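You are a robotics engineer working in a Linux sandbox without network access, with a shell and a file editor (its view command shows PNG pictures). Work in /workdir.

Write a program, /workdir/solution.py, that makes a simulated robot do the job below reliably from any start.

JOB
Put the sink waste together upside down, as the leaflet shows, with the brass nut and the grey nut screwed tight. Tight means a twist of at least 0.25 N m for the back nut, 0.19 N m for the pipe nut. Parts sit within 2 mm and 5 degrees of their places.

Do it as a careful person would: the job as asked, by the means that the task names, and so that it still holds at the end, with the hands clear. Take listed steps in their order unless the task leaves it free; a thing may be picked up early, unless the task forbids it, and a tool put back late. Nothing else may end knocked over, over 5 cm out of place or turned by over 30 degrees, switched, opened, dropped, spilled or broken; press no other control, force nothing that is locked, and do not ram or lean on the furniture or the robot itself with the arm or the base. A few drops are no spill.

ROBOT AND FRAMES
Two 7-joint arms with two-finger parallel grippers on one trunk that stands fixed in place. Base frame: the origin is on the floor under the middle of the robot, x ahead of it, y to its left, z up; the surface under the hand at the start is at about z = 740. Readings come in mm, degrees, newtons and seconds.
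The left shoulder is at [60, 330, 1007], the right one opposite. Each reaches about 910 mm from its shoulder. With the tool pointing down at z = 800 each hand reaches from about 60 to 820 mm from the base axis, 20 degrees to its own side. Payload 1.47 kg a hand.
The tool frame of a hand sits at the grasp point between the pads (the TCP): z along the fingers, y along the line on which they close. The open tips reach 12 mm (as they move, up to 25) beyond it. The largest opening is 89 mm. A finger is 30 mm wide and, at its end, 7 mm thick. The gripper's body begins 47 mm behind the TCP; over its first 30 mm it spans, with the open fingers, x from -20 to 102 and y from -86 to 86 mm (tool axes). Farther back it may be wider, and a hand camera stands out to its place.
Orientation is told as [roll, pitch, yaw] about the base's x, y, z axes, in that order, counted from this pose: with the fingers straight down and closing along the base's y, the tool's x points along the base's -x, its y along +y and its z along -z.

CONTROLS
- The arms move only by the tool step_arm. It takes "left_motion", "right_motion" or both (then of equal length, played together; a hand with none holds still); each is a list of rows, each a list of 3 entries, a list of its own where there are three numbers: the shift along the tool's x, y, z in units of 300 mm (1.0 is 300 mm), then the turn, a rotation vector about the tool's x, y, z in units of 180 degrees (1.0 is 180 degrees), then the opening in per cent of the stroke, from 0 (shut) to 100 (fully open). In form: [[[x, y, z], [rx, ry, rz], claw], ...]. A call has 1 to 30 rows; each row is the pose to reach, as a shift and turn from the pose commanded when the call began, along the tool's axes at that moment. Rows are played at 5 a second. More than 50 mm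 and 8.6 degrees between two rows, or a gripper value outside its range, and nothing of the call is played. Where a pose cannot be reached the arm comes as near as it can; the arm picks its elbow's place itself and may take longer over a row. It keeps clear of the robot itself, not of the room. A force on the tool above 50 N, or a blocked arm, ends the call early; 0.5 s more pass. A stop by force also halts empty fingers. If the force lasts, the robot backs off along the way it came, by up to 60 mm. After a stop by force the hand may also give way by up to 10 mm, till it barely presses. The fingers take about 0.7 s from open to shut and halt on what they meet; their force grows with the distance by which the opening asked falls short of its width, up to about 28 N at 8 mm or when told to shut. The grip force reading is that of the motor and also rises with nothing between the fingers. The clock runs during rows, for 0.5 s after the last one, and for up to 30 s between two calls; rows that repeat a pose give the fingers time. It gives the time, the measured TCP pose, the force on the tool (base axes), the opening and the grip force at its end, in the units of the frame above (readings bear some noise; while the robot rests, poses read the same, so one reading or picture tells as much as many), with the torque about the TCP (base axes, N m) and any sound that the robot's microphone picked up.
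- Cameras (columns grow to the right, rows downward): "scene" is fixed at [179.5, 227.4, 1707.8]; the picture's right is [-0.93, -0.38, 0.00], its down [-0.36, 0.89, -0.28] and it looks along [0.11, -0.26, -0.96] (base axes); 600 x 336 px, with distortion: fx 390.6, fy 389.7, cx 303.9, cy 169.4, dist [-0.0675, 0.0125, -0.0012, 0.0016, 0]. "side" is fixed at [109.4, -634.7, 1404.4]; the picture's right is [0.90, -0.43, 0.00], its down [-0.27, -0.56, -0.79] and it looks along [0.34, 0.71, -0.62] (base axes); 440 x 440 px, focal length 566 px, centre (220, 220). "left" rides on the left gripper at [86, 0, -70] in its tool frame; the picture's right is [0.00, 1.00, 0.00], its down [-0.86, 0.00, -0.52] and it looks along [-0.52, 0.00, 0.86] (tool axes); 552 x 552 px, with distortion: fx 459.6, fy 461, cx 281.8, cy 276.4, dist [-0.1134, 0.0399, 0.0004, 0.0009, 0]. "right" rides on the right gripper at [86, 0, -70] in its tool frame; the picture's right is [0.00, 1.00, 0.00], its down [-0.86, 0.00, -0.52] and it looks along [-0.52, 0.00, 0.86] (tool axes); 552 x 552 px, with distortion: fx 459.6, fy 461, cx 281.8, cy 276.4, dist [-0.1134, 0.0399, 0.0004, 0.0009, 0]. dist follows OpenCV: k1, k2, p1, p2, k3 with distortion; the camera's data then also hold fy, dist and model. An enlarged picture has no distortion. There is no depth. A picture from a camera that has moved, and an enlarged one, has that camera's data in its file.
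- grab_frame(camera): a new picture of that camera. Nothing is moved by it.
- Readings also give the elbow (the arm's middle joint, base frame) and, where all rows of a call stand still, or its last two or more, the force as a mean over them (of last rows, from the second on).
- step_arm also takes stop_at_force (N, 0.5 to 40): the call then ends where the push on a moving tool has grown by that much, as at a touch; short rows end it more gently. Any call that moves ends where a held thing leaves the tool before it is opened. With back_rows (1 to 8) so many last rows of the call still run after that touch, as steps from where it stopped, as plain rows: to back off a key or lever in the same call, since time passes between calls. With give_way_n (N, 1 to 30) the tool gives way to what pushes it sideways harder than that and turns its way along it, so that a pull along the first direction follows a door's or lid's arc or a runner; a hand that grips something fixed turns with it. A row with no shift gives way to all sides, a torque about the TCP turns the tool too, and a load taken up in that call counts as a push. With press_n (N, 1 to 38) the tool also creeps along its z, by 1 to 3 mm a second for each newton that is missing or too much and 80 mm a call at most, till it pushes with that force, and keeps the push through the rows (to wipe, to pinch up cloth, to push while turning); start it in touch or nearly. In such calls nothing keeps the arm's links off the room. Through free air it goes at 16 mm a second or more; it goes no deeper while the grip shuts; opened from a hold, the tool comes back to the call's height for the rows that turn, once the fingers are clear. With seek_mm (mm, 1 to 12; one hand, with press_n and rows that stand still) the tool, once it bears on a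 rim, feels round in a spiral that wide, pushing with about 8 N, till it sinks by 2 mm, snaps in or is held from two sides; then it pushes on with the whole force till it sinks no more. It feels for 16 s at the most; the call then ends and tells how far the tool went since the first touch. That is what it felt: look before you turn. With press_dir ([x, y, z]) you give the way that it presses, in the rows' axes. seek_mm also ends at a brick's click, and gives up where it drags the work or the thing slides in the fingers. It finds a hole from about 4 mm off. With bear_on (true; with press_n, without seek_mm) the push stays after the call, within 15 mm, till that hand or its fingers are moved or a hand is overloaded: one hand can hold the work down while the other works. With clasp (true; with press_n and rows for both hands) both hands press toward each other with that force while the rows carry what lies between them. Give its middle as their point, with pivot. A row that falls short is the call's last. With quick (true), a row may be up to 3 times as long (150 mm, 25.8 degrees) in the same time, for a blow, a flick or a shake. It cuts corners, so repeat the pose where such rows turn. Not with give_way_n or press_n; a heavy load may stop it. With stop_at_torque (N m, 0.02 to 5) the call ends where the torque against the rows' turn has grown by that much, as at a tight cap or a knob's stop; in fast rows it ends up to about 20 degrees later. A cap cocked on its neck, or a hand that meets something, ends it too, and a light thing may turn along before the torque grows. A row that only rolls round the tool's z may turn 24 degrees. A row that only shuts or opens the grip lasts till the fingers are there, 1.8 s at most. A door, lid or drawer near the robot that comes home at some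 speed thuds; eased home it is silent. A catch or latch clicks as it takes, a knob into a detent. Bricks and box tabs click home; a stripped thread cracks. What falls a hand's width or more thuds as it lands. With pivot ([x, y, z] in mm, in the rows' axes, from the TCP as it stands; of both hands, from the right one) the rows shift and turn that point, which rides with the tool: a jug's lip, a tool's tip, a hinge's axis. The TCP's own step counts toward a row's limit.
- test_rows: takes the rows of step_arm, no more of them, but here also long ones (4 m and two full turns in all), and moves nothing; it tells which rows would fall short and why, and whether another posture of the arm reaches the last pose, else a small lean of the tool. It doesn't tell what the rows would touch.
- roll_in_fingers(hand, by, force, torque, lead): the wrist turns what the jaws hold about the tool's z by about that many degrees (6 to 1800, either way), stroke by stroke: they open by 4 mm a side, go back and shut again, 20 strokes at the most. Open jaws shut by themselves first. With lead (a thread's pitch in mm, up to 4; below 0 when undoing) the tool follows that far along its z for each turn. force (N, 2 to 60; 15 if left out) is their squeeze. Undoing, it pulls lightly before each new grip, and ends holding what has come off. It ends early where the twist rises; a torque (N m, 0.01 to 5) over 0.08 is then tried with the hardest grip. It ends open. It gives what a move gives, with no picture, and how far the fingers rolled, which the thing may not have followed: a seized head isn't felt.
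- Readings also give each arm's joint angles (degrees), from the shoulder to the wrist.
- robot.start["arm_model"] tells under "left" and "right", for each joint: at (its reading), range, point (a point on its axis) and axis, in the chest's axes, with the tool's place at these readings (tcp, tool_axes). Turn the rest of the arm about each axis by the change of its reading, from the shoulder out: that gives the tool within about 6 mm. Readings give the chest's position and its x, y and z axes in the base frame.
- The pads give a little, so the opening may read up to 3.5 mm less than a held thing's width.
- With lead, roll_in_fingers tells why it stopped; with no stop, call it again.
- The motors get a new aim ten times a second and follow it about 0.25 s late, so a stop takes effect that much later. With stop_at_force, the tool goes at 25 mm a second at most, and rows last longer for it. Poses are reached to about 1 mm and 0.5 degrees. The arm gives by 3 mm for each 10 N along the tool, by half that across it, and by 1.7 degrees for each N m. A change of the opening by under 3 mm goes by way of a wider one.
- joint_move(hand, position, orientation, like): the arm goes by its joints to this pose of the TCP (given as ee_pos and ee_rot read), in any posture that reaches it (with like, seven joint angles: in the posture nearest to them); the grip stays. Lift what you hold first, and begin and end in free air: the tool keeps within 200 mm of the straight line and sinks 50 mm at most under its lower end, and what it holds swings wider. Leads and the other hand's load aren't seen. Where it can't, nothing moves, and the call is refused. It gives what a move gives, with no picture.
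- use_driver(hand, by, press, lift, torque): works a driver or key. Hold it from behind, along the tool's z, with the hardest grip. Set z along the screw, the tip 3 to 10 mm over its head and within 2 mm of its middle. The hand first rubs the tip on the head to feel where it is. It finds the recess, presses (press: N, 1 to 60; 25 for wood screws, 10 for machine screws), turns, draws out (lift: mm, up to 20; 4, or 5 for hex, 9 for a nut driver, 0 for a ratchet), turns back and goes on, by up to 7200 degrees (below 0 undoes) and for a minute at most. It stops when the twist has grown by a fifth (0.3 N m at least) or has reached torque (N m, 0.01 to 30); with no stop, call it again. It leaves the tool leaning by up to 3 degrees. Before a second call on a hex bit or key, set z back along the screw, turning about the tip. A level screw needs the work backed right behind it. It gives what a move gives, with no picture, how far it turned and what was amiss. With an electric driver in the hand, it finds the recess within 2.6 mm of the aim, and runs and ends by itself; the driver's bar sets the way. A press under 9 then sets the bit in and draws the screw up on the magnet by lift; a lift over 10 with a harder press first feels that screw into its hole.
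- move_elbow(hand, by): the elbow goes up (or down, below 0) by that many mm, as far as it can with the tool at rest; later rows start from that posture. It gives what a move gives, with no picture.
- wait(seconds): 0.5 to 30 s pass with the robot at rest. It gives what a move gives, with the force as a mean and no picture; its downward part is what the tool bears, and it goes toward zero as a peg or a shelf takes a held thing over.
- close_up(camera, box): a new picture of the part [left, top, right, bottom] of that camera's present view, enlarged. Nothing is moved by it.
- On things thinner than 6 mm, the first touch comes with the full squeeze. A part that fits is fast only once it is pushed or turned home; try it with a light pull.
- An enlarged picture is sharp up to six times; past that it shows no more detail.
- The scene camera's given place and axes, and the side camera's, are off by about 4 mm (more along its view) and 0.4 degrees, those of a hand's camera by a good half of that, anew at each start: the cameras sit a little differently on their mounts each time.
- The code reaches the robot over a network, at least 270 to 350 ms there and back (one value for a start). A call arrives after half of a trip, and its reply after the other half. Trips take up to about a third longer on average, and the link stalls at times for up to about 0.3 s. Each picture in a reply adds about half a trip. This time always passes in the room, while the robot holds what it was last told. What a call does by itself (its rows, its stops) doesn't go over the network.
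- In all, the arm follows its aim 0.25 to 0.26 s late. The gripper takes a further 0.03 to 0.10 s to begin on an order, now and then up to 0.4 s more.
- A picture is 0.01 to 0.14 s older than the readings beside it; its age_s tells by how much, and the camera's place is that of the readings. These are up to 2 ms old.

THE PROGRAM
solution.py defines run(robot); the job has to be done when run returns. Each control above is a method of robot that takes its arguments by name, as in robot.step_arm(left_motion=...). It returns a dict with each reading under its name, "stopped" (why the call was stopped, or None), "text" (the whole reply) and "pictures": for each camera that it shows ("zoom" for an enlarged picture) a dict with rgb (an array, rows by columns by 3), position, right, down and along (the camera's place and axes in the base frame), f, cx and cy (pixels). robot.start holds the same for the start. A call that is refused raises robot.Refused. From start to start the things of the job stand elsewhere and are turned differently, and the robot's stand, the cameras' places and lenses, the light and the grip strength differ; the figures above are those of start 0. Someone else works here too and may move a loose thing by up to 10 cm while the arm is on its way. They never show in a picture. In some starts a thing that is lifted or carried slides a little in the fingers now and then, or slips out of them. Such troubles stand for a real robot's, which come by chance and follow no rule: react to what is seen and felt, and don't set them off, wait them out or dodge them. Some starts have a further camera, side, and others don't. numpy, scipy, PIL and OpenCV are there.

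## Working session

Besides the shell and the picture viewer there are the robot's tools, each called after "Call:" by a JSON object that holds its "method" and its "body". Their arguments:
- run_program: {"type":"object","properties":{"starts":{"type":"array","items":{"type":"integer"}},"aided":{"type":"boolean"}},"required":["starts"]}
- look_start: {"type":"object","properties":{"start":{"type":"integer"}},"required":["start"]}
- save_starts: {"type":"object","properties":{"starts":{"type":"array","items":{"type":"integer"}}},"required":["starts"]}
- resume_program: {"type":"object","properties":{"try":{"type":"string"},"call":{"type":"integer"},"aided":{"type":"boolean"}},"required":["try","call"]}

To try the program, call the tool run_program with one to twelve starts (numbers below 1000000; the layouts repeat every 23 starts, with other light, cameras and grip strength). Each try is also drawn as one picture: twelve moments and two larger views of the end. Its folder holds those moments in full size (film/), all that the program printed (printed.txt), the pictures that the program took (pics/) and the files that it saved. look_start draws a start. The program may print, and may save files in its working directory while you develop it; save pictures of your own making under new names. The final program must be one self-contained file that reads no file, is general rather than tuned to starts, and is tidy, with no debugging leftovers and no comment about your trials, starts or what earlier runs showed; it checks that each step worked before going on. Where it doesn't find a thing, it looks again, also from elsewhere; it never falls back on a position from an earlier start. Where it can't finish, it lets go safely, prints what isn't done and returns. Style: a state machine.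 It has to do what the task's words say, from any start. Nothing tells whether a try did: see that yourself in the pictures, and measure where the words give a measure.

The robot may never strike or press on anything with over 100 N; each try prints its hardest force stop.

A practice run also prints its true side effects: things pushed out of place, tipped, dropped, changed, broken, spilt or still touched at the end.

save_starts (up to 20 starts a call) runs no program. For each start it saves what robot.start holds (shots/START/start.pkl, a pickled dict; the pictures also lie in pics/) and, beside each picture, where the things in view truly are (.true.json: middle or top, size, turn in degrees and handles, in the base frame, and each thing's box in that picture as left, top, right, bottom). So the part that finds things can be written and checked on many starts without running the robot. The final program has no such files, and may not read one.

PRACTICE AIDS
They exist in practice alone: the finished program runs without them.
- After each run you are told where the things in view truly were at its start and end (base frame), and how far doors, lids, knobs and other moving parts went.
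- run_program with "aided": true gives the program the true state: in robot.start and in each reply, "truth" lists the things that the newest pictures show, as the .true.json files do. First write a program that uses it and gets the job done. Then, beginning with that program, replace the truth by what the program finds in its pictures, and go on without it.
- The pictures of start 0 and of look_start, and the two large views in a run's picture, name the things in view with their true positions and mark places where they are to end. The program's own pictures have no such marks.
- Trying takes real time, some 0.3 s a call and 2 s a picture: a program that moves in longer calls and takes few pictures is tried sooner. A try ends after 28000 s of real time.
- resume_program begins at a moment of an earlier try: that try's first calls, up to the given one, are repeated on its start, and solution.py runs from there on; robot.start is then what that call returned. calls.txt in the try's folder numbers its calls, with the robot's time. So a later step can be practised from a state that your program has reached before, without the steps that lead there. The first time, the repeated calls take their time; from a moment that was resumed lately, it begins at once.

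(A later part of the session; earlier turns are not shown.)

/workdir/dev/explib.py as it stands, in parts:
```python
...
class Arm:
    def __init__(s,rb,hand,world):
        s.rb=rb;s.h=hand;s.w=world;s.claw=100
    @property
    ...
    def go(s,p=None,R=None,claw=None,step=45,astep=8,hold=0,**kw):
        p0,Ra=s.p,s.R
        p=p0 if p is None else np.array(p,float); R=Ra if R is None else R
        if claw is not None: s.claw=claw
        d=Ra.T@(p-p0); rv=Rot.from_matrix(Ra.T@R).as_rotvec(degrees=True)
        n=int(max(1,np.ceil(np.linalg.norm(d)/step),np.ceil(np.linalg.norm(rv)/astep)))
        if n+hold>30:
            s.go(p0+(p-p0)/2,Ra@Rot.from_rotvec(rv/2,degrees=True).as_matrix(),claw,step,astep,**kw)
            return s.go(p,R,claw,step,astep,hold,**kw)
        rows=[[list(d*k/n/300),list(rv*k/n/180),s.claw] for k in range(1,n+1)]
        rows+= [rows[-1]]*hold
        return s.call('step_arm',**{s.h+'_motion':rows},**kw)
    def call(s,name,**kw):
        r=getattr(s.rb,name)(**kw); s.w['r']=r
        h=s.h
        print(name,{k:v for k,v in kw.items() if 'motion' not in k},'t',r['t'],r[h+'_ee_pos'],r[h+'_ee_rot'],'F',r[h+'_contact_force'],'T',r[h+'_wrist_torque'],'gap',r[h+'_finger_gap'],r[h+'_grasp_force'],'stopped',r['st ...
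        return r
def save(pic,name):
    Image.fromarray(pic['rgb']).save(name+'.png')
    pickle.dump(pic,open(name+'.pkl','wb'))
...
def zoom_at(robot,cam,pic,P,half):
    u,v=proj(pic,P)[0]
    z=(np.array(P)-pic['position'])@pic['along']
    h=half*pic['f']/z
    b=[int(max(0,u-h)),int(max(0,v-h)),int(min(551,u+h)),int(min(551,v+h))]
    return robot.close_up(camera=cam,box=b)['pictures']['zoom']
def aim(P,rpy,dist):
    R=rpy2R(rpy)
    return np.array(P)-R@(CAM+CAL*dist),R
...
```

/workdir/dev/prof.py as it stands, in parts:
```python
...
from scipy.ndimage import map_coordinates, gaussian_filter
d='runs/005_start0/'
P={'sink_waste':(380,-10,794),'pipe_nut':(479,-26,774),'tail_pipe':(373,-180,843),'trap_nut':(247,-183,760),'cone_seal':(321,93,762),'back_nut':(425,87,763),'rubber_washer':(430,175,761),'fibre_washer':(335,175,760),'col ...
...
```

Call:
{"method": "resume_program", "body": {"try": "008_start0", "call": 40, "aided": true}}

```text
start 0: the program ran to its end; ended at 112 s after 26 calls; force stops 0; side effects: none; picture: runs/009_start0/film.png
truly, at the start (base frame, mm): rubber washer middle [430.0, 175.0, 758.0], turned -90.0 degrees; fibre washer middle [335.0, 175.0, 758.0], turned -90.0 degrees; collar seal middle [236.0, 165.0, 747.0], turned 45.0 degrees; tail pipe middle [373.0, -180.0, 795.0], turned 45.0 degrees; trap nut middle [247.0, -183.0, 750.0], turned -47.0 degrees; cone seal middle [321.0, 93.0, 755.0], turned 125.0 degrees; back nut middle [425.0, 87.0, 755.0], turned -90.0 degrees; pipe nut middle [479.0, -26.0, 761.0], turned 149.0 degrees; teal cloth middle [383.0, 334.0, 758.0]; sink waste middle [380.0, -10.0, 771.0], turned -90.0 degrees; parts board middle [380.0, -10.0, 748.0], turned -90.0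 degrees; leaflet middle [667.0, -12.0, 873.0], turned -91.0 degrees; orange towel middle [624.0, 346.0, 760.0]; linen tray middle [480.0, -390.0, 763.0], turned -90.0 degrees
truly, at the end (base frame, mm): rubber washer middle [379.0, -17.0, 753.0], turned 65.0 degrees; fibre washer middle [379.0, -17.0, 758.0], turned 56.0 degrees; collar seal middle [236.0, 165.0, 747.0], turned 45.0 degrees; tail pipe middle [373.0, -178.0, 795.0], turned 45.0 degrees; trap nut middle [247.0, -183.0, 750.0], turned -47.0 degrees; cone seal middle [322.0, 95.0, 755.0], turned 124.0 degrees; back nut middle [379.0, -17.0, 775.0], turned -98.0 degrees; pipe nut middle [480.0, -24.0, 761.0], turned 148.0 degrees; sink waste middle [379.0, -17.0, 771.0], turned 94.0 degrees; parts board middle [381.0, -8.0, 748.0], turned -90.0 degrees; leaflet middle [667.0, -12.0, 873.0], turned -91.0 degrees; linen tray middle [480.0, -390.0, 763.0], turned -90.0 degrees; teal cloth middle [383.0, 334.0, 758.0]; divider middle [390.0, -550.0, 774.0], turned 0.0 degrees; divider middle [390.0, -595.0, 774.0], turned 0.0 degrees; slotted block middle [390.0, -595.0, 749.0], turned 0.0 degrees
opped None []
step_arm {} t 92.7 [382.0, -9.9, 770.5] [0.0, 0.3, 120.4] F [0.3, 1.0, 4.5] T [-0.01, 0.01, 0.01] gap 68.0 27.6 stopped None []
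step_arm {'press_n': 15} t 94.3 [382.5, -11.2, 770.5] [-0.1, 0.4, 120.3] F [0.5, 2.6, 13.0] T [0.04, 0.11, -0.02] gap 68.0 27.5 stopped None []
step_arm {'press_n': 15, 'stop_at_torque': 0.4} t 99.8 [381.1, -12.8, 770.4] [-0.1, -0.1, 0.6] F [-1.9, 0.9, 13.9] T [0.34, 0.07, 0.12] gap 68.0 28.0 stopped None []
   TRUE back nut [380.0, -13.0, 775.0] -75.0 0 [768.0, 783.0]
   TRUE sink waste [380.0, -13.0, 771.0] 117.0 0 [748.0, 794.0]
step_arm {} t 102.4 [381.0, -12.5, 770.4] [0.0, 0.0, 0.5] F [0.7, 0.6, 0.9] T [0.01, 0.01, 0.01] gap 74.9 0.1 stopped None []
step_arm {} t 104.4 [381.3, -10.3, 765.1] [0.0, 0.0, 120.2] F [-1.1, 1.4, 6.0] T [0.05, 0.01, -0.08] gap 75.5 2.3 stopped None []
step_arm {} t 105.9 [380.8, -10.2, 765.6] [0.0, 0.0, 120.7] F [-0.9, 0.3, 6.7] T [-0.03, 0.03, -0.05] gap 74.1 27.7 stopped None []
step_arm {'press_n': 15} t 107.5 [380.8, -10.3, 765.6] [0.0, 0.0, 120.7] F [-2.6, 4.8, 15.5] T [-0.01, 0.28, -0.3] gap 74.1 27.9 stopped None []
step_arm {'press_n': 15, 'stop_at_torque': 0.4} t 110.1 [379.1, -12.9, 765.8] [0.0, 0.0, 92.1] F [0.2, 0.4, 0.3] T [0.02, -0.01, 0.09] gap 74.1 27.6 stopped stopped in row 5 (left hand): the torque grew by the amount asked; the commanded pose is now the measured one []
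t: 110.1
left_ee_pos: [379.1, -12.9, 765.8]
left_ee_rot: [0.0, 0.0, 92.1]
left_contact_force: [0.2, 0.4, 0.3]
left_wrist_torque: [0.02, -0.01, 0.09]
left_finger_gap: 74.1
left_grasp_force: 27.6
left_joint angles: [162.8, -46.2, -113.1, 124.4, -58.3, 51.3, -1.5]
left_elbow: [289.8, 352.1, 1195.0]
right_ee_pos: [380.2, -329.7, 1050.4]
right_ee_rot: [0.0, 0.0, 0.0]
right_contact_force: [0.6, -0.5, 0.1]
right_wrist_torque: [0.02, 0.0, 0.0]
right_finger_gap: 88.5
right_grasp_force: 0.0
right_joint angles: [35.8, -35.9, -26.6, 131.4, -15.4, 81.9, -164.0]
right_elbow: [-34.3, -426.5, 1273.0]
left joints allow a turn about the tool's z of: [180.0, -180.0]
chest position: [0.0, -0.0, 1007.0]
chest axes: [[1.0, 0.0, 0.0], [0.0, 1.0, 0.0], [0.0, 0.0, 1.0]]
stopped in row 5 (left hand): the torque grew by the amount asked; the commanded pose is now the measured one
   TRUE back nut [379.0, -17.0, 775.0] -98.0 0 [768.0, 783.0]
   TRUE sink waste [379.0, -17.0, 771.0] 94.0 0 [748.0, 794.0]
step_arm {} t 112.3 [379.2, -13.1, 765.9] [0.0, 0.0, 91.4] F [0.9, 0.5, 0.1] T [0.0, -0.03, -0.01] gap 74.8 0.0 stopped None []
```

```bash
cd /workdir; grep -E '^(step_arm|roll|   TRUE|stopped|[a-z]+: [a-z])' runs/009_start0/printed.txt | cut -c1-200
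```

```text
step_arm {} t 64.8 [381.1, -9.5, 794.8] [-0.1, -0.1, 0.2] F [0.2, -0.6, 0.3] T [-0.01, 0.02, 0.0] gap 75.2 0.0 stopped None []
step_arm {} t 66.8 [380.3, -10.0, 795.0] [0.0, 0.4, 120.5] F [0.0, 0.6, -0.2] T [-0.01, 0.0, 0.0] gap 75.2 0.1 stopped None []
step_arm {} t 68.5 [380.6, -9.7, 795.1] [-0.1, 0.4, 120.2] F [0.1, 1.1, 0.1] T [0.03, -0.03, -0.01] gap 61.2 27.7 stopped None []
step_arm {'press_n': 15} t 70.1 [381.1, -11.1, 793.3] [-0.2, 0.5, 120.3] F [-4.2, 4.3, 16.6] T [0.08, 0.05, 0.03] gap 60.8 26.6 stopped None []
step_arm {'press_n': 15, 'stop_at_torque': 0.4} t 74.0 [380.3, -11.0, 792.2] [-0.1, -0.1, 0.1] F [-3.1, 5.5, 16.0] T [0.09, 0.1, -0.02] gap 60.8 27.1 stopped None []
   TRUE back nut [382.0, -11.0, 776.0] 147.0 0 [768.0, 783.0]
   TRUE sink waste [382.0, -11.0, 771.0] -91.0 0 [748.0, 794.0]
step_arm {} t 76.4 [380.3, -10.9, 792.2] [-0.1, -0.1, 0.1] F [-0.2, 0.0, 0.9] T [0.01, -0.01, 0.02] gap 74.4 0.1 stopped None []
step_arm {} t 78.5 [381.4, -9.3, 786.0] [0.2, 0.2, 120.3] F [0.4, 0.4, -0.1] T [0.0, 0.0, 0.0] gap 74.4 0.0 stopped None []
step_arm {} t 80.0 [381.1, -9.4, 786.3] [0.3, 0.2, 120.3] F [0.0, -0.1, 0.4] T [-0.01, 0.01, 0.02] gap 67.3 28.7 stopped None []
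step_arm {'press_n': 15} t 81.7 [381.7, -10.6, 783.1] [0.2, 0.4, 120.1] F [-1.5, 2.7, 11.8] T [0.01, 0.06, -0.04] gap 67.3 26.6 stopped None []
step_arm {'press_n': 15, 'stop_at_torque': 0.4} t 86.3 [383.3, -12.8, 776.3] [-1.2, -0.3, 0.6] F [1.7, -0.8, 14.2] T [-0.24, -0.05, 0.21] gap 67.3 25.4 stopped None []
   TRUE back nut [384.0, -13.0, 775.0] 34.0 0 [768.0, 783.0]
   TRUE sink waste [384.0, -13.0, 771.0] -145.0 0 [748.0, 794.0]
step_arm {} t 88.7 [383.1, -12.7, 776.4] [-1.2, -0.3, 0.5] F [-0.2, -0.4, 0.5] T [-0.01, 0.02, 0.0] gap 74.3 0.1 stopped None []
step_arm {} t 90.7 [381.5, -9.4, 768.3] [-0.1, -0.1, 120.6] F [-0.1, 0.0, -0.3] T [-0.04, 0.03, 0.0] gap 74.3 0.1 stopped None []
step_arm {} t 92.7 [382.0, -9.9, 770.5] [0.0, 0.3, 120.4] F [0.3, 1.0, 4.5] T [-0.01, 0.01, 0.01] gap 68.0 27.6 stopped None []
step_arm {'press_n': 15} t 94.3 [382.5, -11.2, 770.5] [-0.1, 0.4, 120.3] F [0.5, 2.6, 13.0] T [0.04, 0.11, -0.02] gap 68.0 27.5 stopped None []
step_arm {'press_n': 15, 'stop_at_torque': 0.4} t 99.8 [381.1, -12.8, 770.4] [-0.1, -0.1, 0.6] F [-1.9, 0.9, 13.9] T [0.34, 0.07, 0.12] gap 68.0 28.0 stopped None []
   TRUE back nut [380.0, -13.0, 775.0] -75.0 0 [768.0, 783.0]
   TRUE sink waste [380.0, -13.0, 771.0] 117.0 0 [748.0, 794.0]
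step_arm {} t 102.4 [381.0, -12.5, 770.4] [0.0, 0.0, 0.5] F [0.7, 0.6, 0.9] T [0.01, 0.01, 0.01] gap 74.9 0.1 stopped None []
step_arm {} t 104.4 [381.3, -10.3, 765.1] [0.0, 0.0, 120.2] F [-1.1, 1.4, 6.0] T [0.05, 0.01, -0.08] gap 75.5 2.3 stopped None []
step_arm {} t 105.9 [380.8, -10.2, 765.6] [0.0, 0.0, 120.7] F [-0.9, 0.3, 6.7] T [-0.03, 0.03, -0.05] gap 74.1 27.7 stopped None []
step_arm {'press_n': 15} t 107.5 [380.8, -10.3, 765.6] [0.0, 0.0, 120.7] F [-2.6, 4.8, 15.5] T [-0.01, 0.28, -0.3] gap 74.1 27.9 stopped None []
step_arm {'press_n': 15, 'stop_at_torque': 0.4} t 110.1 [379.1, -12.9, 765.8] [0.0, 0.0, 92.1] F [0.2, 0.4, 0.3] T [0.02, -0.01, 0.09] gap 74.1 27.6 stopped stopped in row 5 (left hand): the torque gr
stopped in row 5 (left hand): the torque grew by the amount asked; the commanded pose is now the measured one
   TRUE back nut [379.0, -17.0, 775.0] -98.0 0 [768.0, 783.0]
   TRUE sink waste [379.0, -17.0, 771.0] 94.0 0 [748.0, 794.0]
step_arm {} t 112.3 [379.2, -13.1, 765.9] [0.0, 0.0, 91.4] F [0.9, 0.5, 0.1] T [0.0, -0.03, -0.01] gap 74.8 0.0 stopped None []
```

```bash
cd /workdir; cat > dev/vis0.py <<'E'
import numpy as np, cv2
from scipy.spatial.transform import Rotation

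UP = np.array([0.0, 0.0, 1.0])

def unit(v):
    return v / np.linalg.norm(v, axis=-1, keepdims=True)

def basis(axis):
    a = unit(np.cross(axis, [1.0, 0, 0] if abs(axis[0]) < 0.8 else [0, 1.0, 0]))
    return a, np.cross(axis, a)

class Shape:
    def __init__(self, outline, skip=(), limbs=()):
        self.outline = np.array(outline, float)
        self.height = self.outline[:, 1].max()
        self.radius = self.outline[:, 0].max()
        self.circles = np.array([c for k, c in enumerate(self.outline) if k not in skip])
        self.limbs = limbs
        mask = np.zeros((int(self.height * 10) + 21, int(self.radius * 10) + 21), np.uint8)
        cv2.fillPoly(mask, [np.round(self.outline * 10 + [0, 10]).astype(np.int32)], 1)
        self.solid = cv2.erode(mask, np.ones((5, 5), np.uint8)) > 0

    def hides(self, foot, axis, points, eye):
        reach = np.concatenate([np.arange(0.4, 4, 0.4), np.arange(4, 2 * self.radius + self.height, 1.0)])
        rel = points - foot
        ray = unit(eye - points)
        z = (rel @ axis)[:, None] + (ray @ axis)[:, None] * reach
        d2 = (rel * rel).sum(1)[:, None] + 2 * (rel * ray).sum(1)[:, None] * reach + reach ** 2
        r = np.sqrt(np.maximum(d2 - z * z, 0))
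        i = np.clip(np.round(z * 10 + 10), 0, self.solid.shape[0] - 1).astype(int)
        j = np.clip(np.round(r * 10), 0, self.solid.shape[1] - 1).astype(int)
        return self.solid[i, j].any(1)

    def edges(self, foot, axis, eye, spacing=2.0):
        a, b = basis(axis)
        pts, tans, ids = [], [], []
        for k, (r, z) in enumerate(self.circles):
            t = np.linspace(0, 2 * np.pi, int(2 * np.pi * r / spacing), endpoint=False)[:, None]
            pts.append(foot + z * axis + r * (np.cos(t) * a + np.sin(t) * b))
            tans.append(np.cos(t) * b - np.sin(t) * a)
            ids.append(np.full(len(t), k))
        to_eye = eye - foot - ((eye - foot) @ axis) * axis
        dist = np.linalg.norm(to_eye)
        for k,(r, z0, z1) in enumerate(self.limbs):
            if dist > r + 5:
                z = np.arange(z0, z1, spacing)[:, None]
                e = to_eye / dist
                for side in (-1, 1):
                    out = e * r / dist + side * np.cross(axis, e) * np.sqrt(1 - (r / dist) ** 2)
                    pts.append(foot + z * axis + r * out)
                    tans.append(np.tile(axis, (len(z), 1)))
                    ids.append(np.full(len(z), 100+k))
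        pts, tans, ids = np.vstack(pts), np.vstack(tans), np.concatenate(ids)
        keep = ~self.hides(foot, axis, pts, eye)
        return pts[keep], tans[keep], ids[keep]

class View:
    def __init__(self, pic):
        self.rgb = pic['rgb']
        self.img = np.sqrt(self.rgb.astype(np.float32) + 4) * 16
        self.eye = np.array(pic['position'], float)
        axes = np.array([pic['right'], pic['down'], pic['along']], float)
        u, _, vt = np.linalg.svd(axes)
        self.axes = u @ vt
        self.f = np.array([pic['f'], pic.get('fy', pic['f'])], float)
        self.c = np.array([pic['cx'], pic['cy']], float)
        self.dist = np.array(pic.get('dist', np.zeros(5)), float)

    def project(self, points):
        q = (np.asarray(points) - self.eye) @ self.axes.T
        depth = np.maximum(q[..., 2], 1.0)
        x, y = q[..., 0] / depth, q[..., 1] / depth
        k1, k2, p1, p2, k3 = self.dist
        r2 = np.minimum(x * x + y * y, 1.5)
        g = 1 + r2 * (k1 + r2 * (k2 + r2 * k3))
        return np.stack([x * g + 2 * p1 * x * y + p2 * (r2 + 2 * x * x),
                         y * g + p1 * (r2 + 2 * y * y) + 2 * p2 * x * y], -1) * self.f + self.c

    def inside(self, uv, margin=2):
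        h, w = self.rgb.shape[:2]
        return (uv[..., 0] > margin) & (uv[..., 0] < w - 1 - margin) & (uv[..., 1] > margin) & (uv[..., 1] < h - 1 - margin)

    def sample(self, uv, img=None):
        uv = uv.astype(np.float32)
        return cv2.remap(self.img if img is None else img, uv[..., 0], uv[..., 1], cv2.INTER_LINEAR, borderMode=cv2.BORDER_REPLICATE)

def measure(view, shape, foot, axis, span, spacing=2.0):
    """Edge candidates across each visible model edge: offsets in mm, strengths, Jacobian."""
    pts, tans, ids = shape.edges(foot, axis, view.eye, spacing)
    uv = view.project(pts)
    keep = view.inside(uv)
    pts, tans, ids, uv = pts[keep], tans[keep], ids[keep], uv[keep]
    along = view.project(pts + 0.1 * tans) - uv
    along = unit(along)
    normal = along[:, ::-1] * [-1, 1]
    mid = foot + axis * shape.height / 2
    scale = view.f[0] / ((mid - view.eye) @ view.axes[2])
    step = 0.5 if span * scale < 12 else 1.0
    offs = np.arange(-np.ceil(span * scale / step) - 3, np.ceil(span * scale / step) + 4) * step
    line = uv[:, None] + offs[None, :, None] * normal[:, None]
    prof = sum(view.sample(line + s * scale * along[:, None]) for s in (-0.6, -0.2, 0.2, 0.6)) / 4
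    prof = cv2.GaussianBlur(prof, (5, 1), 0.5 / step, sigmaY=0.01)
    g = np.linalg.norm(prof[:, 2:] - prof[:, :-2], axis=2) / (2 * step)
    l, m, r = g[:, :-2], g[:, 1:-1], g[:, 2:]
    peak = (m > l) & (m >= r)
    where = (offs[2:-2] + step * 0.5 * (l - r) / np.minimum(l - 2 * m + r, -1e-6) * peak) / scale
    strength = peak * m * m / (m * m + 5.0 ** 2)
    order = np.argsort(-strength, axis=1)[:, :6]
    where, strength = np.take_along_axis(where, order, 1), np.take_along_axis(strength, order, 1)
    grad = np.stack([((view.project(pts + 0.1 * e) - uv) * normal).sum(1) for e in np.eye(3)], 1) / (0.1 * scale)
    return dict(where=where, strength=strength, grad=grad, pts=pts, ids=ids, scale=scale, uv=uv)

def fit(views, shape, foot, axis, spans=(4, 2, 1), free_axis=True, final=0.15):
    foot, axis = np.array(foot, float), np.array(axis, float)
    for span in spans:
        ms = [measure(v, shape, foot, axis, span) for v in views]
        where, strength, grad, pts = (np.vstack([m[k] for m in ms]) for k in ('where', 'strength', 'grad', 'pts'))
        mid = foot + axis * shape.height / 2
        a, b = basis(axis)
        J = np.c_[grad, (np.cross(a, pts - mid) * grad).sum(1) / 25, (np.cross(b, pts - mid) * grad).sum(1) / 25]
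        if not free_axis: J[:, 3:] = 0
        d = np.zeros(5)
        for sigma in np.geomspace(span / 2, max(final, span / 8), 12):
            e = where - (J @ d)[:, None]
            w = strength * np.exp(-0.5 * (e / sigma) ** 2)
            wi = w.sum(1)
            d = d + np.linalg.solve((J.T * wi) @ J + 0.05 * np.eye(5), J.T @ (w * e).sum(1))
        axis = Rotation.from_rotvec((d[3] * a + d[4] * b) / 25).apply(axis)
        foot = mid + d[:3] - axis * shape.height / 2
    return foot, axis, w.max(1).mean()

def overlay(view, shape, foot, axis, up=2):
    im = cv2.resize(view.rgb, None, fx=up, fy=up, interpolation=cv2.INTER_CUBIC)
    pts, _, _ = shape.edges(foot, axis, view.eye, 1.5)
    for u, v in (view.project(pts) + 0.5) * up - 0.5:
        cv2.circle(im, (int(u * 16), int(v * 16)), 14, (255, 0, 255), -1, cv2.LINE_AA, 4)
    return im

def ring(ri, ro, z0, z1, ci=0.8, co=0.5):
    return [(ri + ci, z0), (ro - co, z0), (ro, z0 + co), (ro, z1 - co), (ro - co, z1), (ri + ci, z1), (ri, z1 - ci), (ri, z0 + ci)]
SH = {
 'rubber washer': Shape(ring(25.6, 34, 0, 5)),
 'fibre washer': Shape(ring(25.6, 34, 0, 4)),
 'back nut': Shape([(26.4,0),(33.5,0),(34,.5),(34,2),(33.5,2.5),(30.5,2.5),(30.5,14.5),(30.2,15),(26.4,15),(25.4,14),(25.4,1)],skip=(5,6)),
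 'collar seal': Shape([(12.9,0),(15.3,0),(15.9,.6),(15.9,7),(19.8,7),(20.3,7.5),(20.3,14.5),(19.8,15),(13.7,15),(12.9,14.2)],limbs=[(20.3,8,14)]),
 'tail pipe': Shape([(10.2,0),(11.9,0),(12.5,.6),(12.5,7),(20,7),(20.3,7.4),(20.3,9.6),(20,10),(16,10),(16,94.5),(15.5,95),(13.7,95),(13,94.2),(13,10),(9.5,10),(9.5,.7)],skip=(13,14),limbs=[(16,11,94),(12.5,1,7)]),
 'pipe nut': Shape([(22.3,0),(26.2,0),(26.5,.5),(26.5,25.5),(26.2,26),(17.2,26),(16.4,25.2),(16.4,23),(21.5,23),(21.5,.8)],skip=(1,3),limbs=[(26.6,1,25)]),
 'trap nut': Shape([(17.2,0),(26.2,0),(26.5,.5),(26.5,19.5),(26.2,20),(22.4,20),(21.55,19.2),(21.55,3),(17.2,3),(16.4,2.2),(16.4,.8)],skip=(1,3),limbs=[(26.6,1,19)]),
 'cone seal': Shape([(17,0),(20.3,0),(20.9,.6),(20.9,8),(19.05,14),(16.25,14),(16.25,.8)],skip=(1,3),limbs=[(20.9,1,8)]),
 'sink waste': Shape([(20,0),(36.5,0),(37,.5),(37,2.5),(36.5,3),(24.5,3),(24.5,12),(25,12),(25,25.2),(24.2,26),(20.3,26),(20.3,34),(21,34),(21,45.2),(20.15,46),(17.15,46),(16.25,45.1),(16.25,26),(20,26)],skip=(0,1,6,7,11,12,18),limbs=[(25,12,25),(21,35,45)]),
}
E
cat > dev/t0.py <<'E'
import sys,pickle,time; sys.path.insert(0,'dev')
from vis0 import *
from PIL import Image
np.set_printoptions(precision=2,suppress=True,linewidth=200)
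d='runs/005_start0/'
P={'sink waste':(380,-10,748),'pipe nut':(479,-26,748),'tail pipe':(373,-180,748),'trap nut':(247,-183,740),'cone seal':(321,93,748),'back nut':(425,87,748),'rubber washer':(430,175,756),'fibre washer':(335,175,756),'collar seal':(236,165,740)}
ims=[]
for n,c in P.items():
    vs=[View(pickle.load(open(d+n.replace(' ','_')+f'{k}.pkl','rb'))) for k in (0,1)]
    for v in vs:
        t=time.time();f,a,s=fit([v],SH[n],c,UP,spans=(2,1,1))
        print(n,f-c,np.degrees(a[:2]),round(s,2),round(time.time()-t,2))
        m=measure(v,SH[n],f,a,1.0)
        if v is vs[1]: ims.append(overlay(v,SH[n],f,a)[100:1000,100:1000])
for k in range(0,9,4): 
    g=(ims[k:k+4]+[ims[0]*0]*3)[:4]
    Image.fromarray(np.vstack([np.hstack(g[:2]),np.hstack(g[2:])])).save(f'view/o{k}.png')
E
python3 dev/t0.py
```

```text
sink waste [-0.46 -0.85 -1.11] [-0.09  0.4 ] 0.62 0.07
sink waste [ 1.02 -0.74 -1.11] [-0.37  0.15] 0.66 0.06
pipe nut [ 0.08 -0.5  -0.26] [-0.42  0.33] 0.76 0.05
pipe nut [ 0.46 -0.69 -0.56] [-0.25  0.26] 0.79 0.04
tail pipe [-0.64 -0.88 -1.44] [-0.03  0.31] 0.84 0.05
tail pipe [ 0.02 -0.69 -1.04] [0.38 0.16] 0.74 0.06
trap nut [ 0.06 -0.39  0.64] [0.08 0.22] 0.68 0.04
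trap nut [ 0.21 -0.53 -0.37] [-0.08  0.34] 0.64 0.05
cone seal [-0.32 -0.62  0.03] [0.02 0.22] 0.9 0.03
cone seal [ 0.13 -0.72 -0.57] [-0.24  0.21] 0.86 0.03
back nut [ 0.15 -0.44 -0.43] [-1.95  0.35] 0.66 0.06
back nut [-0.82 -0.51  0.32] [-0.08  0.19] 0.67 0.06
rubber washer [ 0.02 -0.4  -1.77] [-0.77  0.28] 0.69 0.05
rubber washer [ 0.94 -0.33 -1.14] [-0.06  0.16] 0.79 0.05
fibre washer [-0.33 -0.65 -0.79] [-1.57 -1.98] 0.65 0.05
fibre washer [ 0.71 -0.52 -1.08] [0.   0.21] 0.79 0.06
collar seal [-0.11 -1.02 -1.51] [0.19 0.59] 0.79 0.04
collar seal [ 0.91 -1.07 -1.41] [-0.21  0.25] 0.77 0.04
```

View /workdir/view/o0.png

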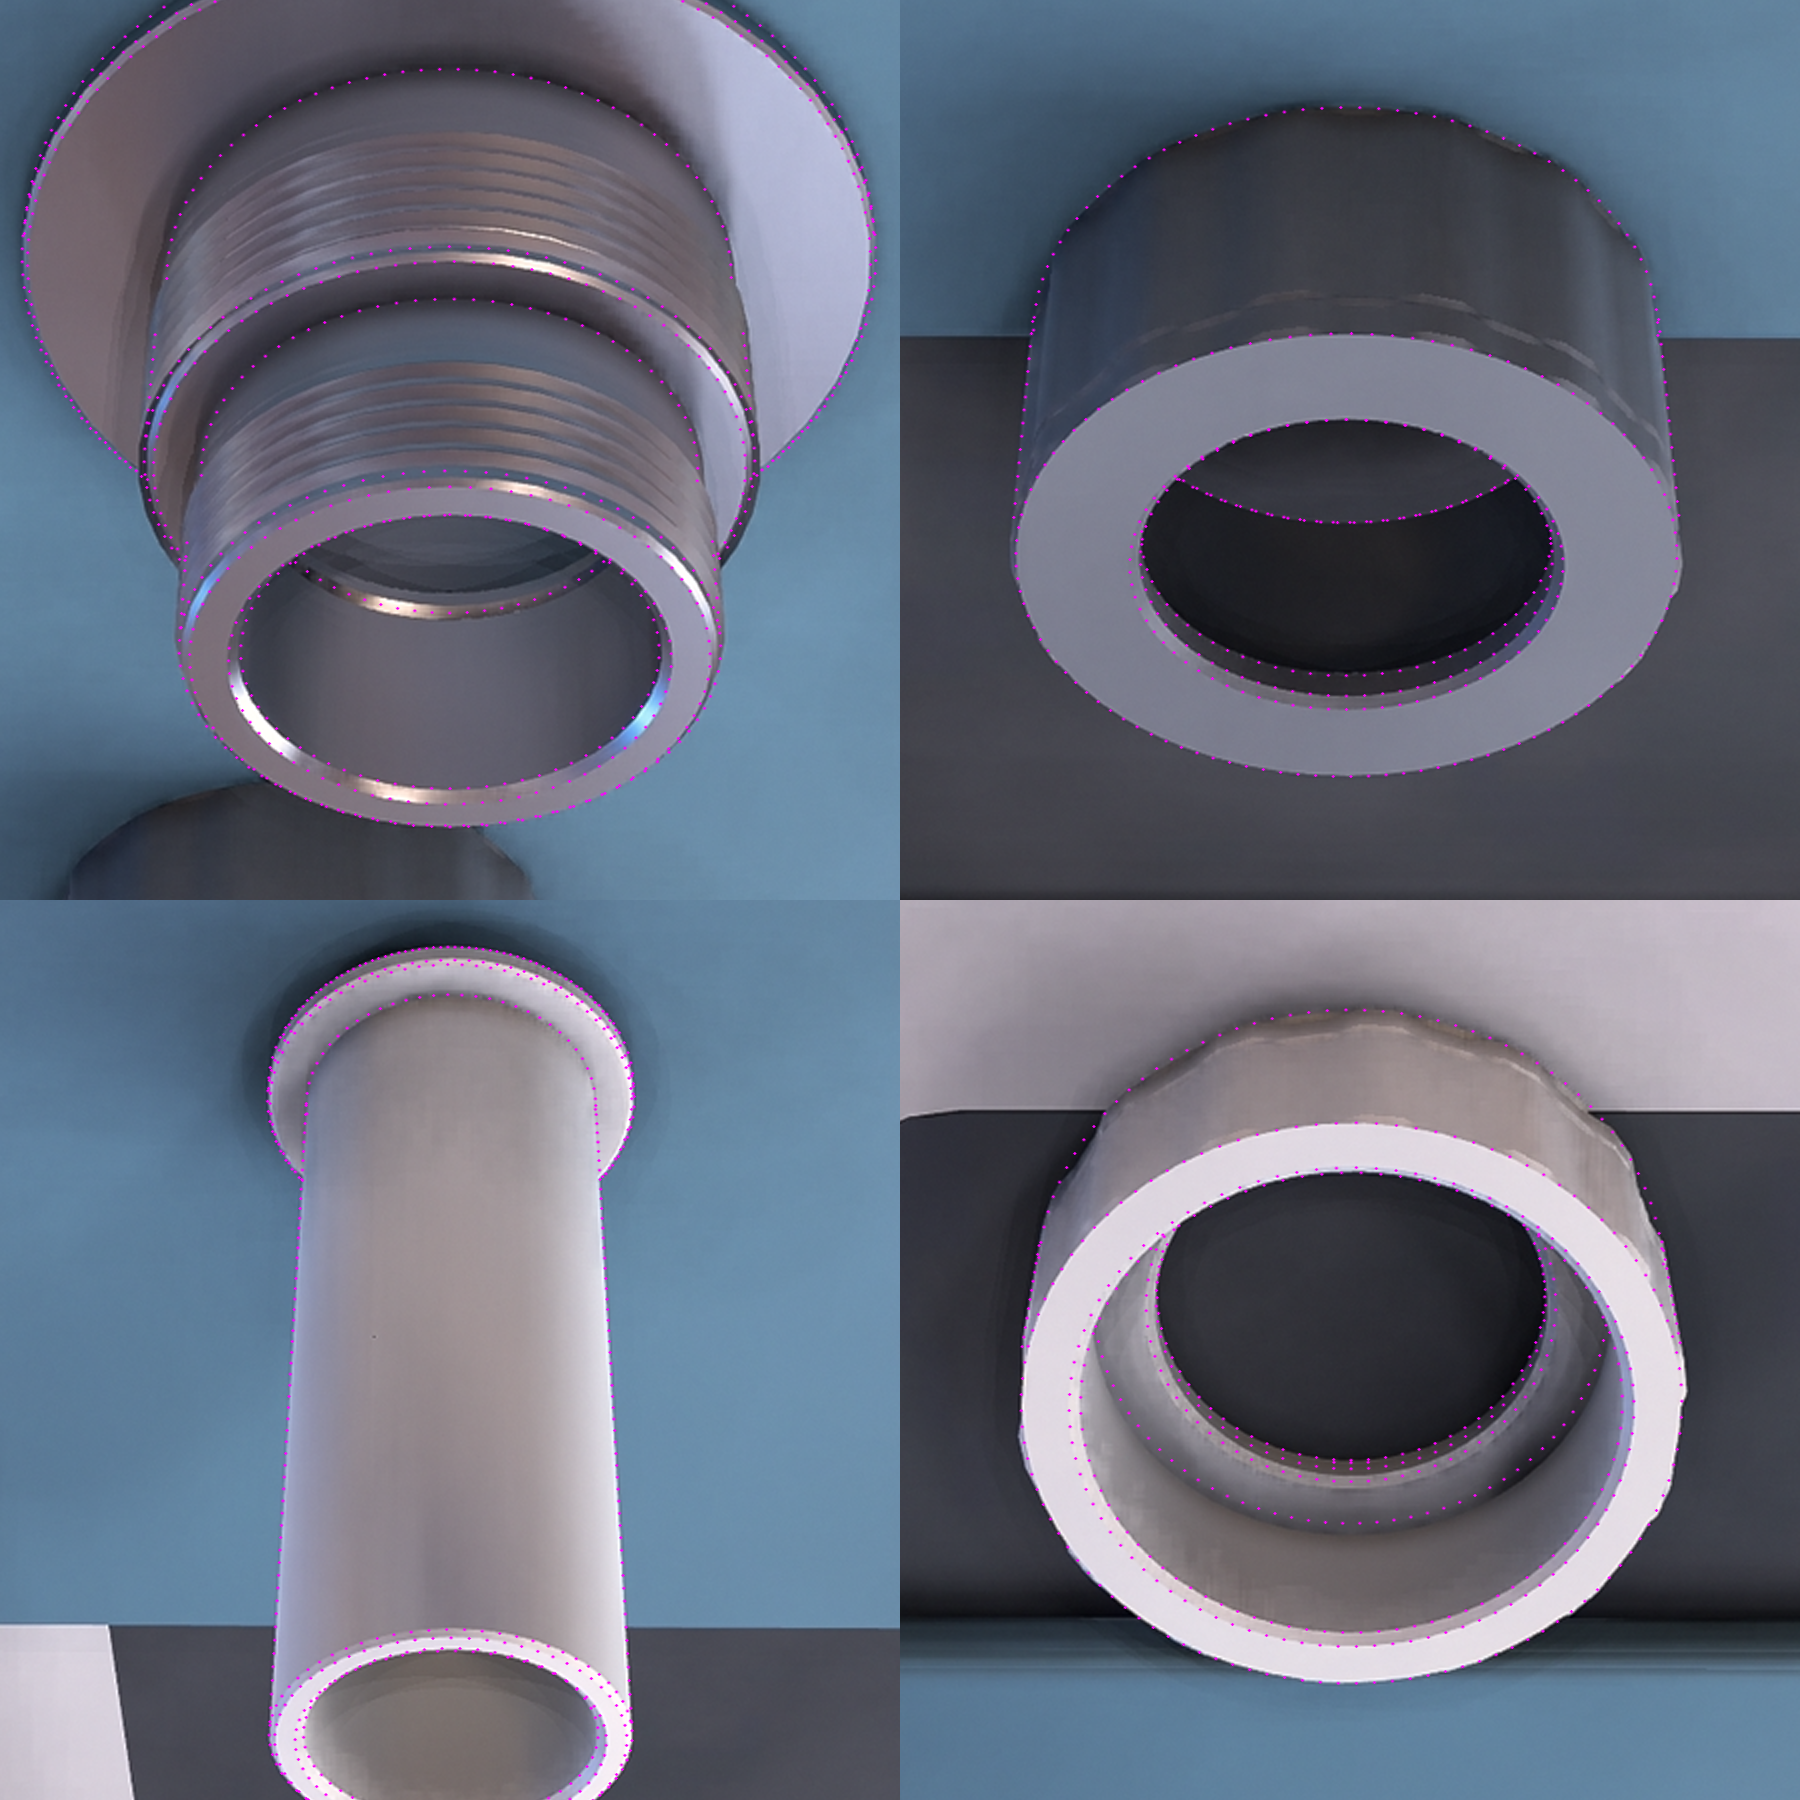

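```bash
cd /workdir; python3 - <<'E'
s=open('dev/explib.py').read()
s=s.replace("s.rb=rb;s.h=hand;s.w=world;s.claw=100","s.rb=rb;s.h=hand;s.w=world;s.claw=100;s.sync()\n    def sync(s): s.cp=s.p;s.cR=s.R")
s=s.replace("p0,Ra=s.p,s.R","p0,Ra=s.cp,s.cR")
s=s.replace("        return s.call('step_arm',**{s.h+'_motion':rows},**kw)","""        r=s.call('step_arm',**{s.h+'_motion':rows},**kw)
        s.cp,s.cR=p,R
        if r['stopped']: s.sync()
        print('     err',(s.p-s.cp).round(1),Rot.from_matrix(s.R@s.cR.T).as_rotvec(degrees=True).round(1))
        return r""")
open('dev/explib.py','w').write(s)
E
cat > dev/e1.py <<'E'
def run(robot):
    w={'r':robot.start}
    T={t['name']:np.array(t['centre']) for t in robot.start['truth']}
    Rr=Arm(robot,'right',w);L=Arm(robot,'left',w)
    L.go([400,480,1056])
    W=T['sink waste']
    rng=np.random.default_rng(0)
    def shot(n,P=W,half=48):
        pic=robot.grab_frame(camera='right')['pictures']['right']
        z=zoom_at(robot,'right',pic,P,half)
        for q in (pic,z): q.update(cp=Rr.cp,cR=Rr.cR,tp=Rr.p,tR=Rr.R,q=w['r']['right_joint angles'])
        save(pic,'f'+n);save(z,'z'+n)
    p,R=aim(W,[0,0,0],180)
    Rr.go(p,R,hold=3)
    for k in range(12):
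        amp=[1,1,1,1,5,5,5,5,15,15,0,0][k]
        Rr.go(p+rng.uniform(-1,1,3)*amp,R,hold=[0,3][k%2]); Rr.call('wait',seconds=0.5)
        print('     err',(Rr.p-Rr.cp).round(1),Rot.from_matrix(Rr.R@Rr.cR.T).as_rotvec(degrees=True).round(1))
        shot(f'a{k}')
    k=0
    for yaw in (0,-60,-120,-180,-230):
        for pitch,d in ((0,180),(25,200),(0,300)):
            p,R=aim(W,[0,pitch,yaw],d)
            Rr.go(p,R,hold=3); Rr.call('wait',seconds=0.5); shot(f'b{k}');k+=1
E
cat dev/explib.py dev/e1.py > solution.py
```

```text
(no output)
```

Call:
{"method": "run_program", "body": {"starts": [8], "aided": true}}

```text
start 8: the program ran to its end; ended at 134 s after 110 calls; force stops 0; side effects: none; picture: runs/010_start8/film.png
truly, at the start (base frame, mm): rubber washer middle [580.0, 125.0, 758.0], turned -90.0 degrees; fibre washer middle [485.0, 125.0, 758.0], turned -90.0 degrees; collar seal middle [410.0, -95.0, 748.0], turned 102.0 degrees; tail pipe middle [392.0, -256.0, 787.0], turned 144.0 degrees; trap nut middle [615.0, -163.0, 758.0], turned 151.0 degrees; cone seal middle [405.0, -182.0, 747.0], turned 146.0 degrees; back nut middle [624.0, -47.0, 755.0], turned 72.0 degrees; pipe nut middle [396.0, 21.0, 753.0], turned -51.0 degrees; sink waste middle [530.0, -60.0, 771.0], turned -90.0 degrees; parts board middle [530.0, -60.0, 748.0], turned -90.0 degrees; linen tray middle [630.0, -440.0, 763.0], turned -90.0 degrees; leaflet middle [806.0, -67.0, 873.0], turned -88.0 degrees; teal cloth middle [533.0, 284.0, 758.0]
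truly, at the end (base frame, mm): rubber washer middle [580.0, 125.0, 758.0], turned -90.0 degrees; fibre washer middle [485.0, 125.0, 758.0], turned -90.0 degrees; collar seal middle [410.0, -95.0, 748.0], turned 102.0 degrees; tail pipe middle [392.0, -256.0, 787.0], turned 144.0 degrees; trap nut middle [615.0, -163.0, 758.0], turned 151.0 degrees; cone seal middle [405.0, -182.0, 747.0], turned 146.0 degrees; back nut middle [624.0, -47.0, 755.0], turned 72.0 degrees; pipe nut middle [396.0, 21.0, 753.0], turned -51.0 degrees; sink waste middle [530.0, -60.0, 771.0], turned -90.0 degrees; parts board middle [530.0, -60.0, 748.0], turned -90.0 degrees; leaflet middle [806.0, -67.0, 873.0], turned -88.0 degrees; teal cloth middle [533.0, 284.0, 758.0]; linen tray middle [630.0, -440.0, 763.0], turned -90.0 degrees
} t 94.2 [517.2, -83.7, 869.4] [0.2, 25.0, -120.0] F [-0.2, 0.2, 0.0] T [0.01, 0.01, 0.0] gap 88.7 0.2 stopped None []
     err [ 0.6 -0.5 -0.6] [-0.1 -0.2 -0.1]
wait {'seconds': 0.5} t 95.6 [517.2, -83.7, 869.4] [0.2, 25.0, -120.0] F [0.3, 0.3, -0.9] T [0.01, 0.03, 0.01] gap 88.7 0.1 stopped None []
step_arm {} t 99.3 [563.6, -0.4, 960.1] [0.0, 0.1, -120.1] F [-0.3, 0.4, -0.6] T [-0.02, 0.01, 0.01] gap 88.7 0.0 stopped None []
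     err [-1.1 -0.5  2.6] [ 0.1 -0.1 -0.1]
wait {'seconds': 0.5} t 100.6 [563.6, -0.4, 960.0] [0.0, 0.1, -120.1] F [0.3, 0.2, 0.2] T [-0.03, 0.05, 0.05] gap 88.7 0.0 stopped None []
step_arm {} t 105.2 [538.0, -60.1, 855.3] [0.0, -0.1, 180.0] F [1.5, 0.6, -0.9] T [0.0, 0.0, 0.03] gap 88.7 0.0 stopped None []
     err [ 0.8 -0.1  0.4] [ 0.   0.1 -0. ]
wait {'seconds': 0.5} t 106.5 [538.0, -60.1, 855.3] [0.0, -0.1, 180.0] F [0.1, -1.2, 0.9] T [0.0, -0.01, -0.04] gap 88.7 0.1 stopped None []
step_arm {} t 110.1 [503.5, -58.8, 868.4] [-0.2, 25.0, 179.9] F [0.6, 0.1, 0.0] T [-0.01, 0.0, -0.02] gap 88.7 0.1 stopped None []
     err [ 0.2  1.2 -1.6] [ 0.2 -0.  -0. ]
wait {'seconds': 0.5} t 111.5 [503.5, -58.7, 868.4] [-0.2, 25.0, 179.9] F [0.0, 0.4, 0.1] T [0.0, 0.02, -0.06] gap 88.7 0.2 stopped None []
step_arm {} t 115.3 [598.1, -60.8, 956.0] [0.1, 0.0, -179.9] F [-1.2, -0.3, 0.3] T [0.0, 0.02, -0.01] gap 88.7 0.2 stopped None []
     err [-1.3 -0.8 -1.5] [-0.1 -0.   0.1]
wait {'seconds': 0.5} t 116.6 [598.1, -60.8, 956.1] [0.1, 0.0, -179.9] F [-0.6, -0.1, 0.2] T [-0.03, -0.04, 0.03] gap 88.7 0.1 stopped None []
step_arm {} t 120.9 [532.8, -66.2, 854.8] [0.1, 0.0, 130.2] F [-0.3, -0.5, 0.4] T [0.0, 0.02, 0.02] gap 88.7 0.0 stopped None []
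     err [-1.9 -0.7 -0.1] [-0.1  0.1  0.2]
wait {'seconds': 0.5} t 122.2 [532.8, -66.1, 854.8] [0.1, 0.0, 130.2] F [-0.2, 0.3, 0.9] T [0.0, 0.0, -0.01] gap 88.7 0.1 stopped None []
step_arm {} t 126.1 [512.4, -38.3, 869.9] [-0.2, 25.0, 129.8] F [0.3, 1.1, -0.5] T [-0.02, -0.01, -0.03] gap 88.7 0.0 stopped None []
     err [-0.4  1.2 -0.1] [ 0.1 -0.1 -0.1]
wait {'seconds': 0.5} t 127.4 [512.4, -38.3, 869.9] [-0.2, 25.0, 129.8] F [0.0, -0.4, 0.2] T [0.02, 0.02, 0.0] gap 88.7 0.1 stopped None []
step_arm {} t 131.2 [574.4, -111.8, 957.7] [0.1, 0.0, 130.2] F [0.0, 0.2, 0.9] T [0.01, -0.01, 0.03] gap 88.7 0.1 stopped None []
     err [-0.2  1.4  0.2] [-0.1  0.1  0.2]
wait {'seconds': 0.5} t 132.5 [574.4, -111.8, 957.7] [0.1, 0.0, 130.2] F [-0.1, -1.2, 0.4] T [-0.02, 0.01, -0.02] gap 88.7 0.1 stopped None []
```

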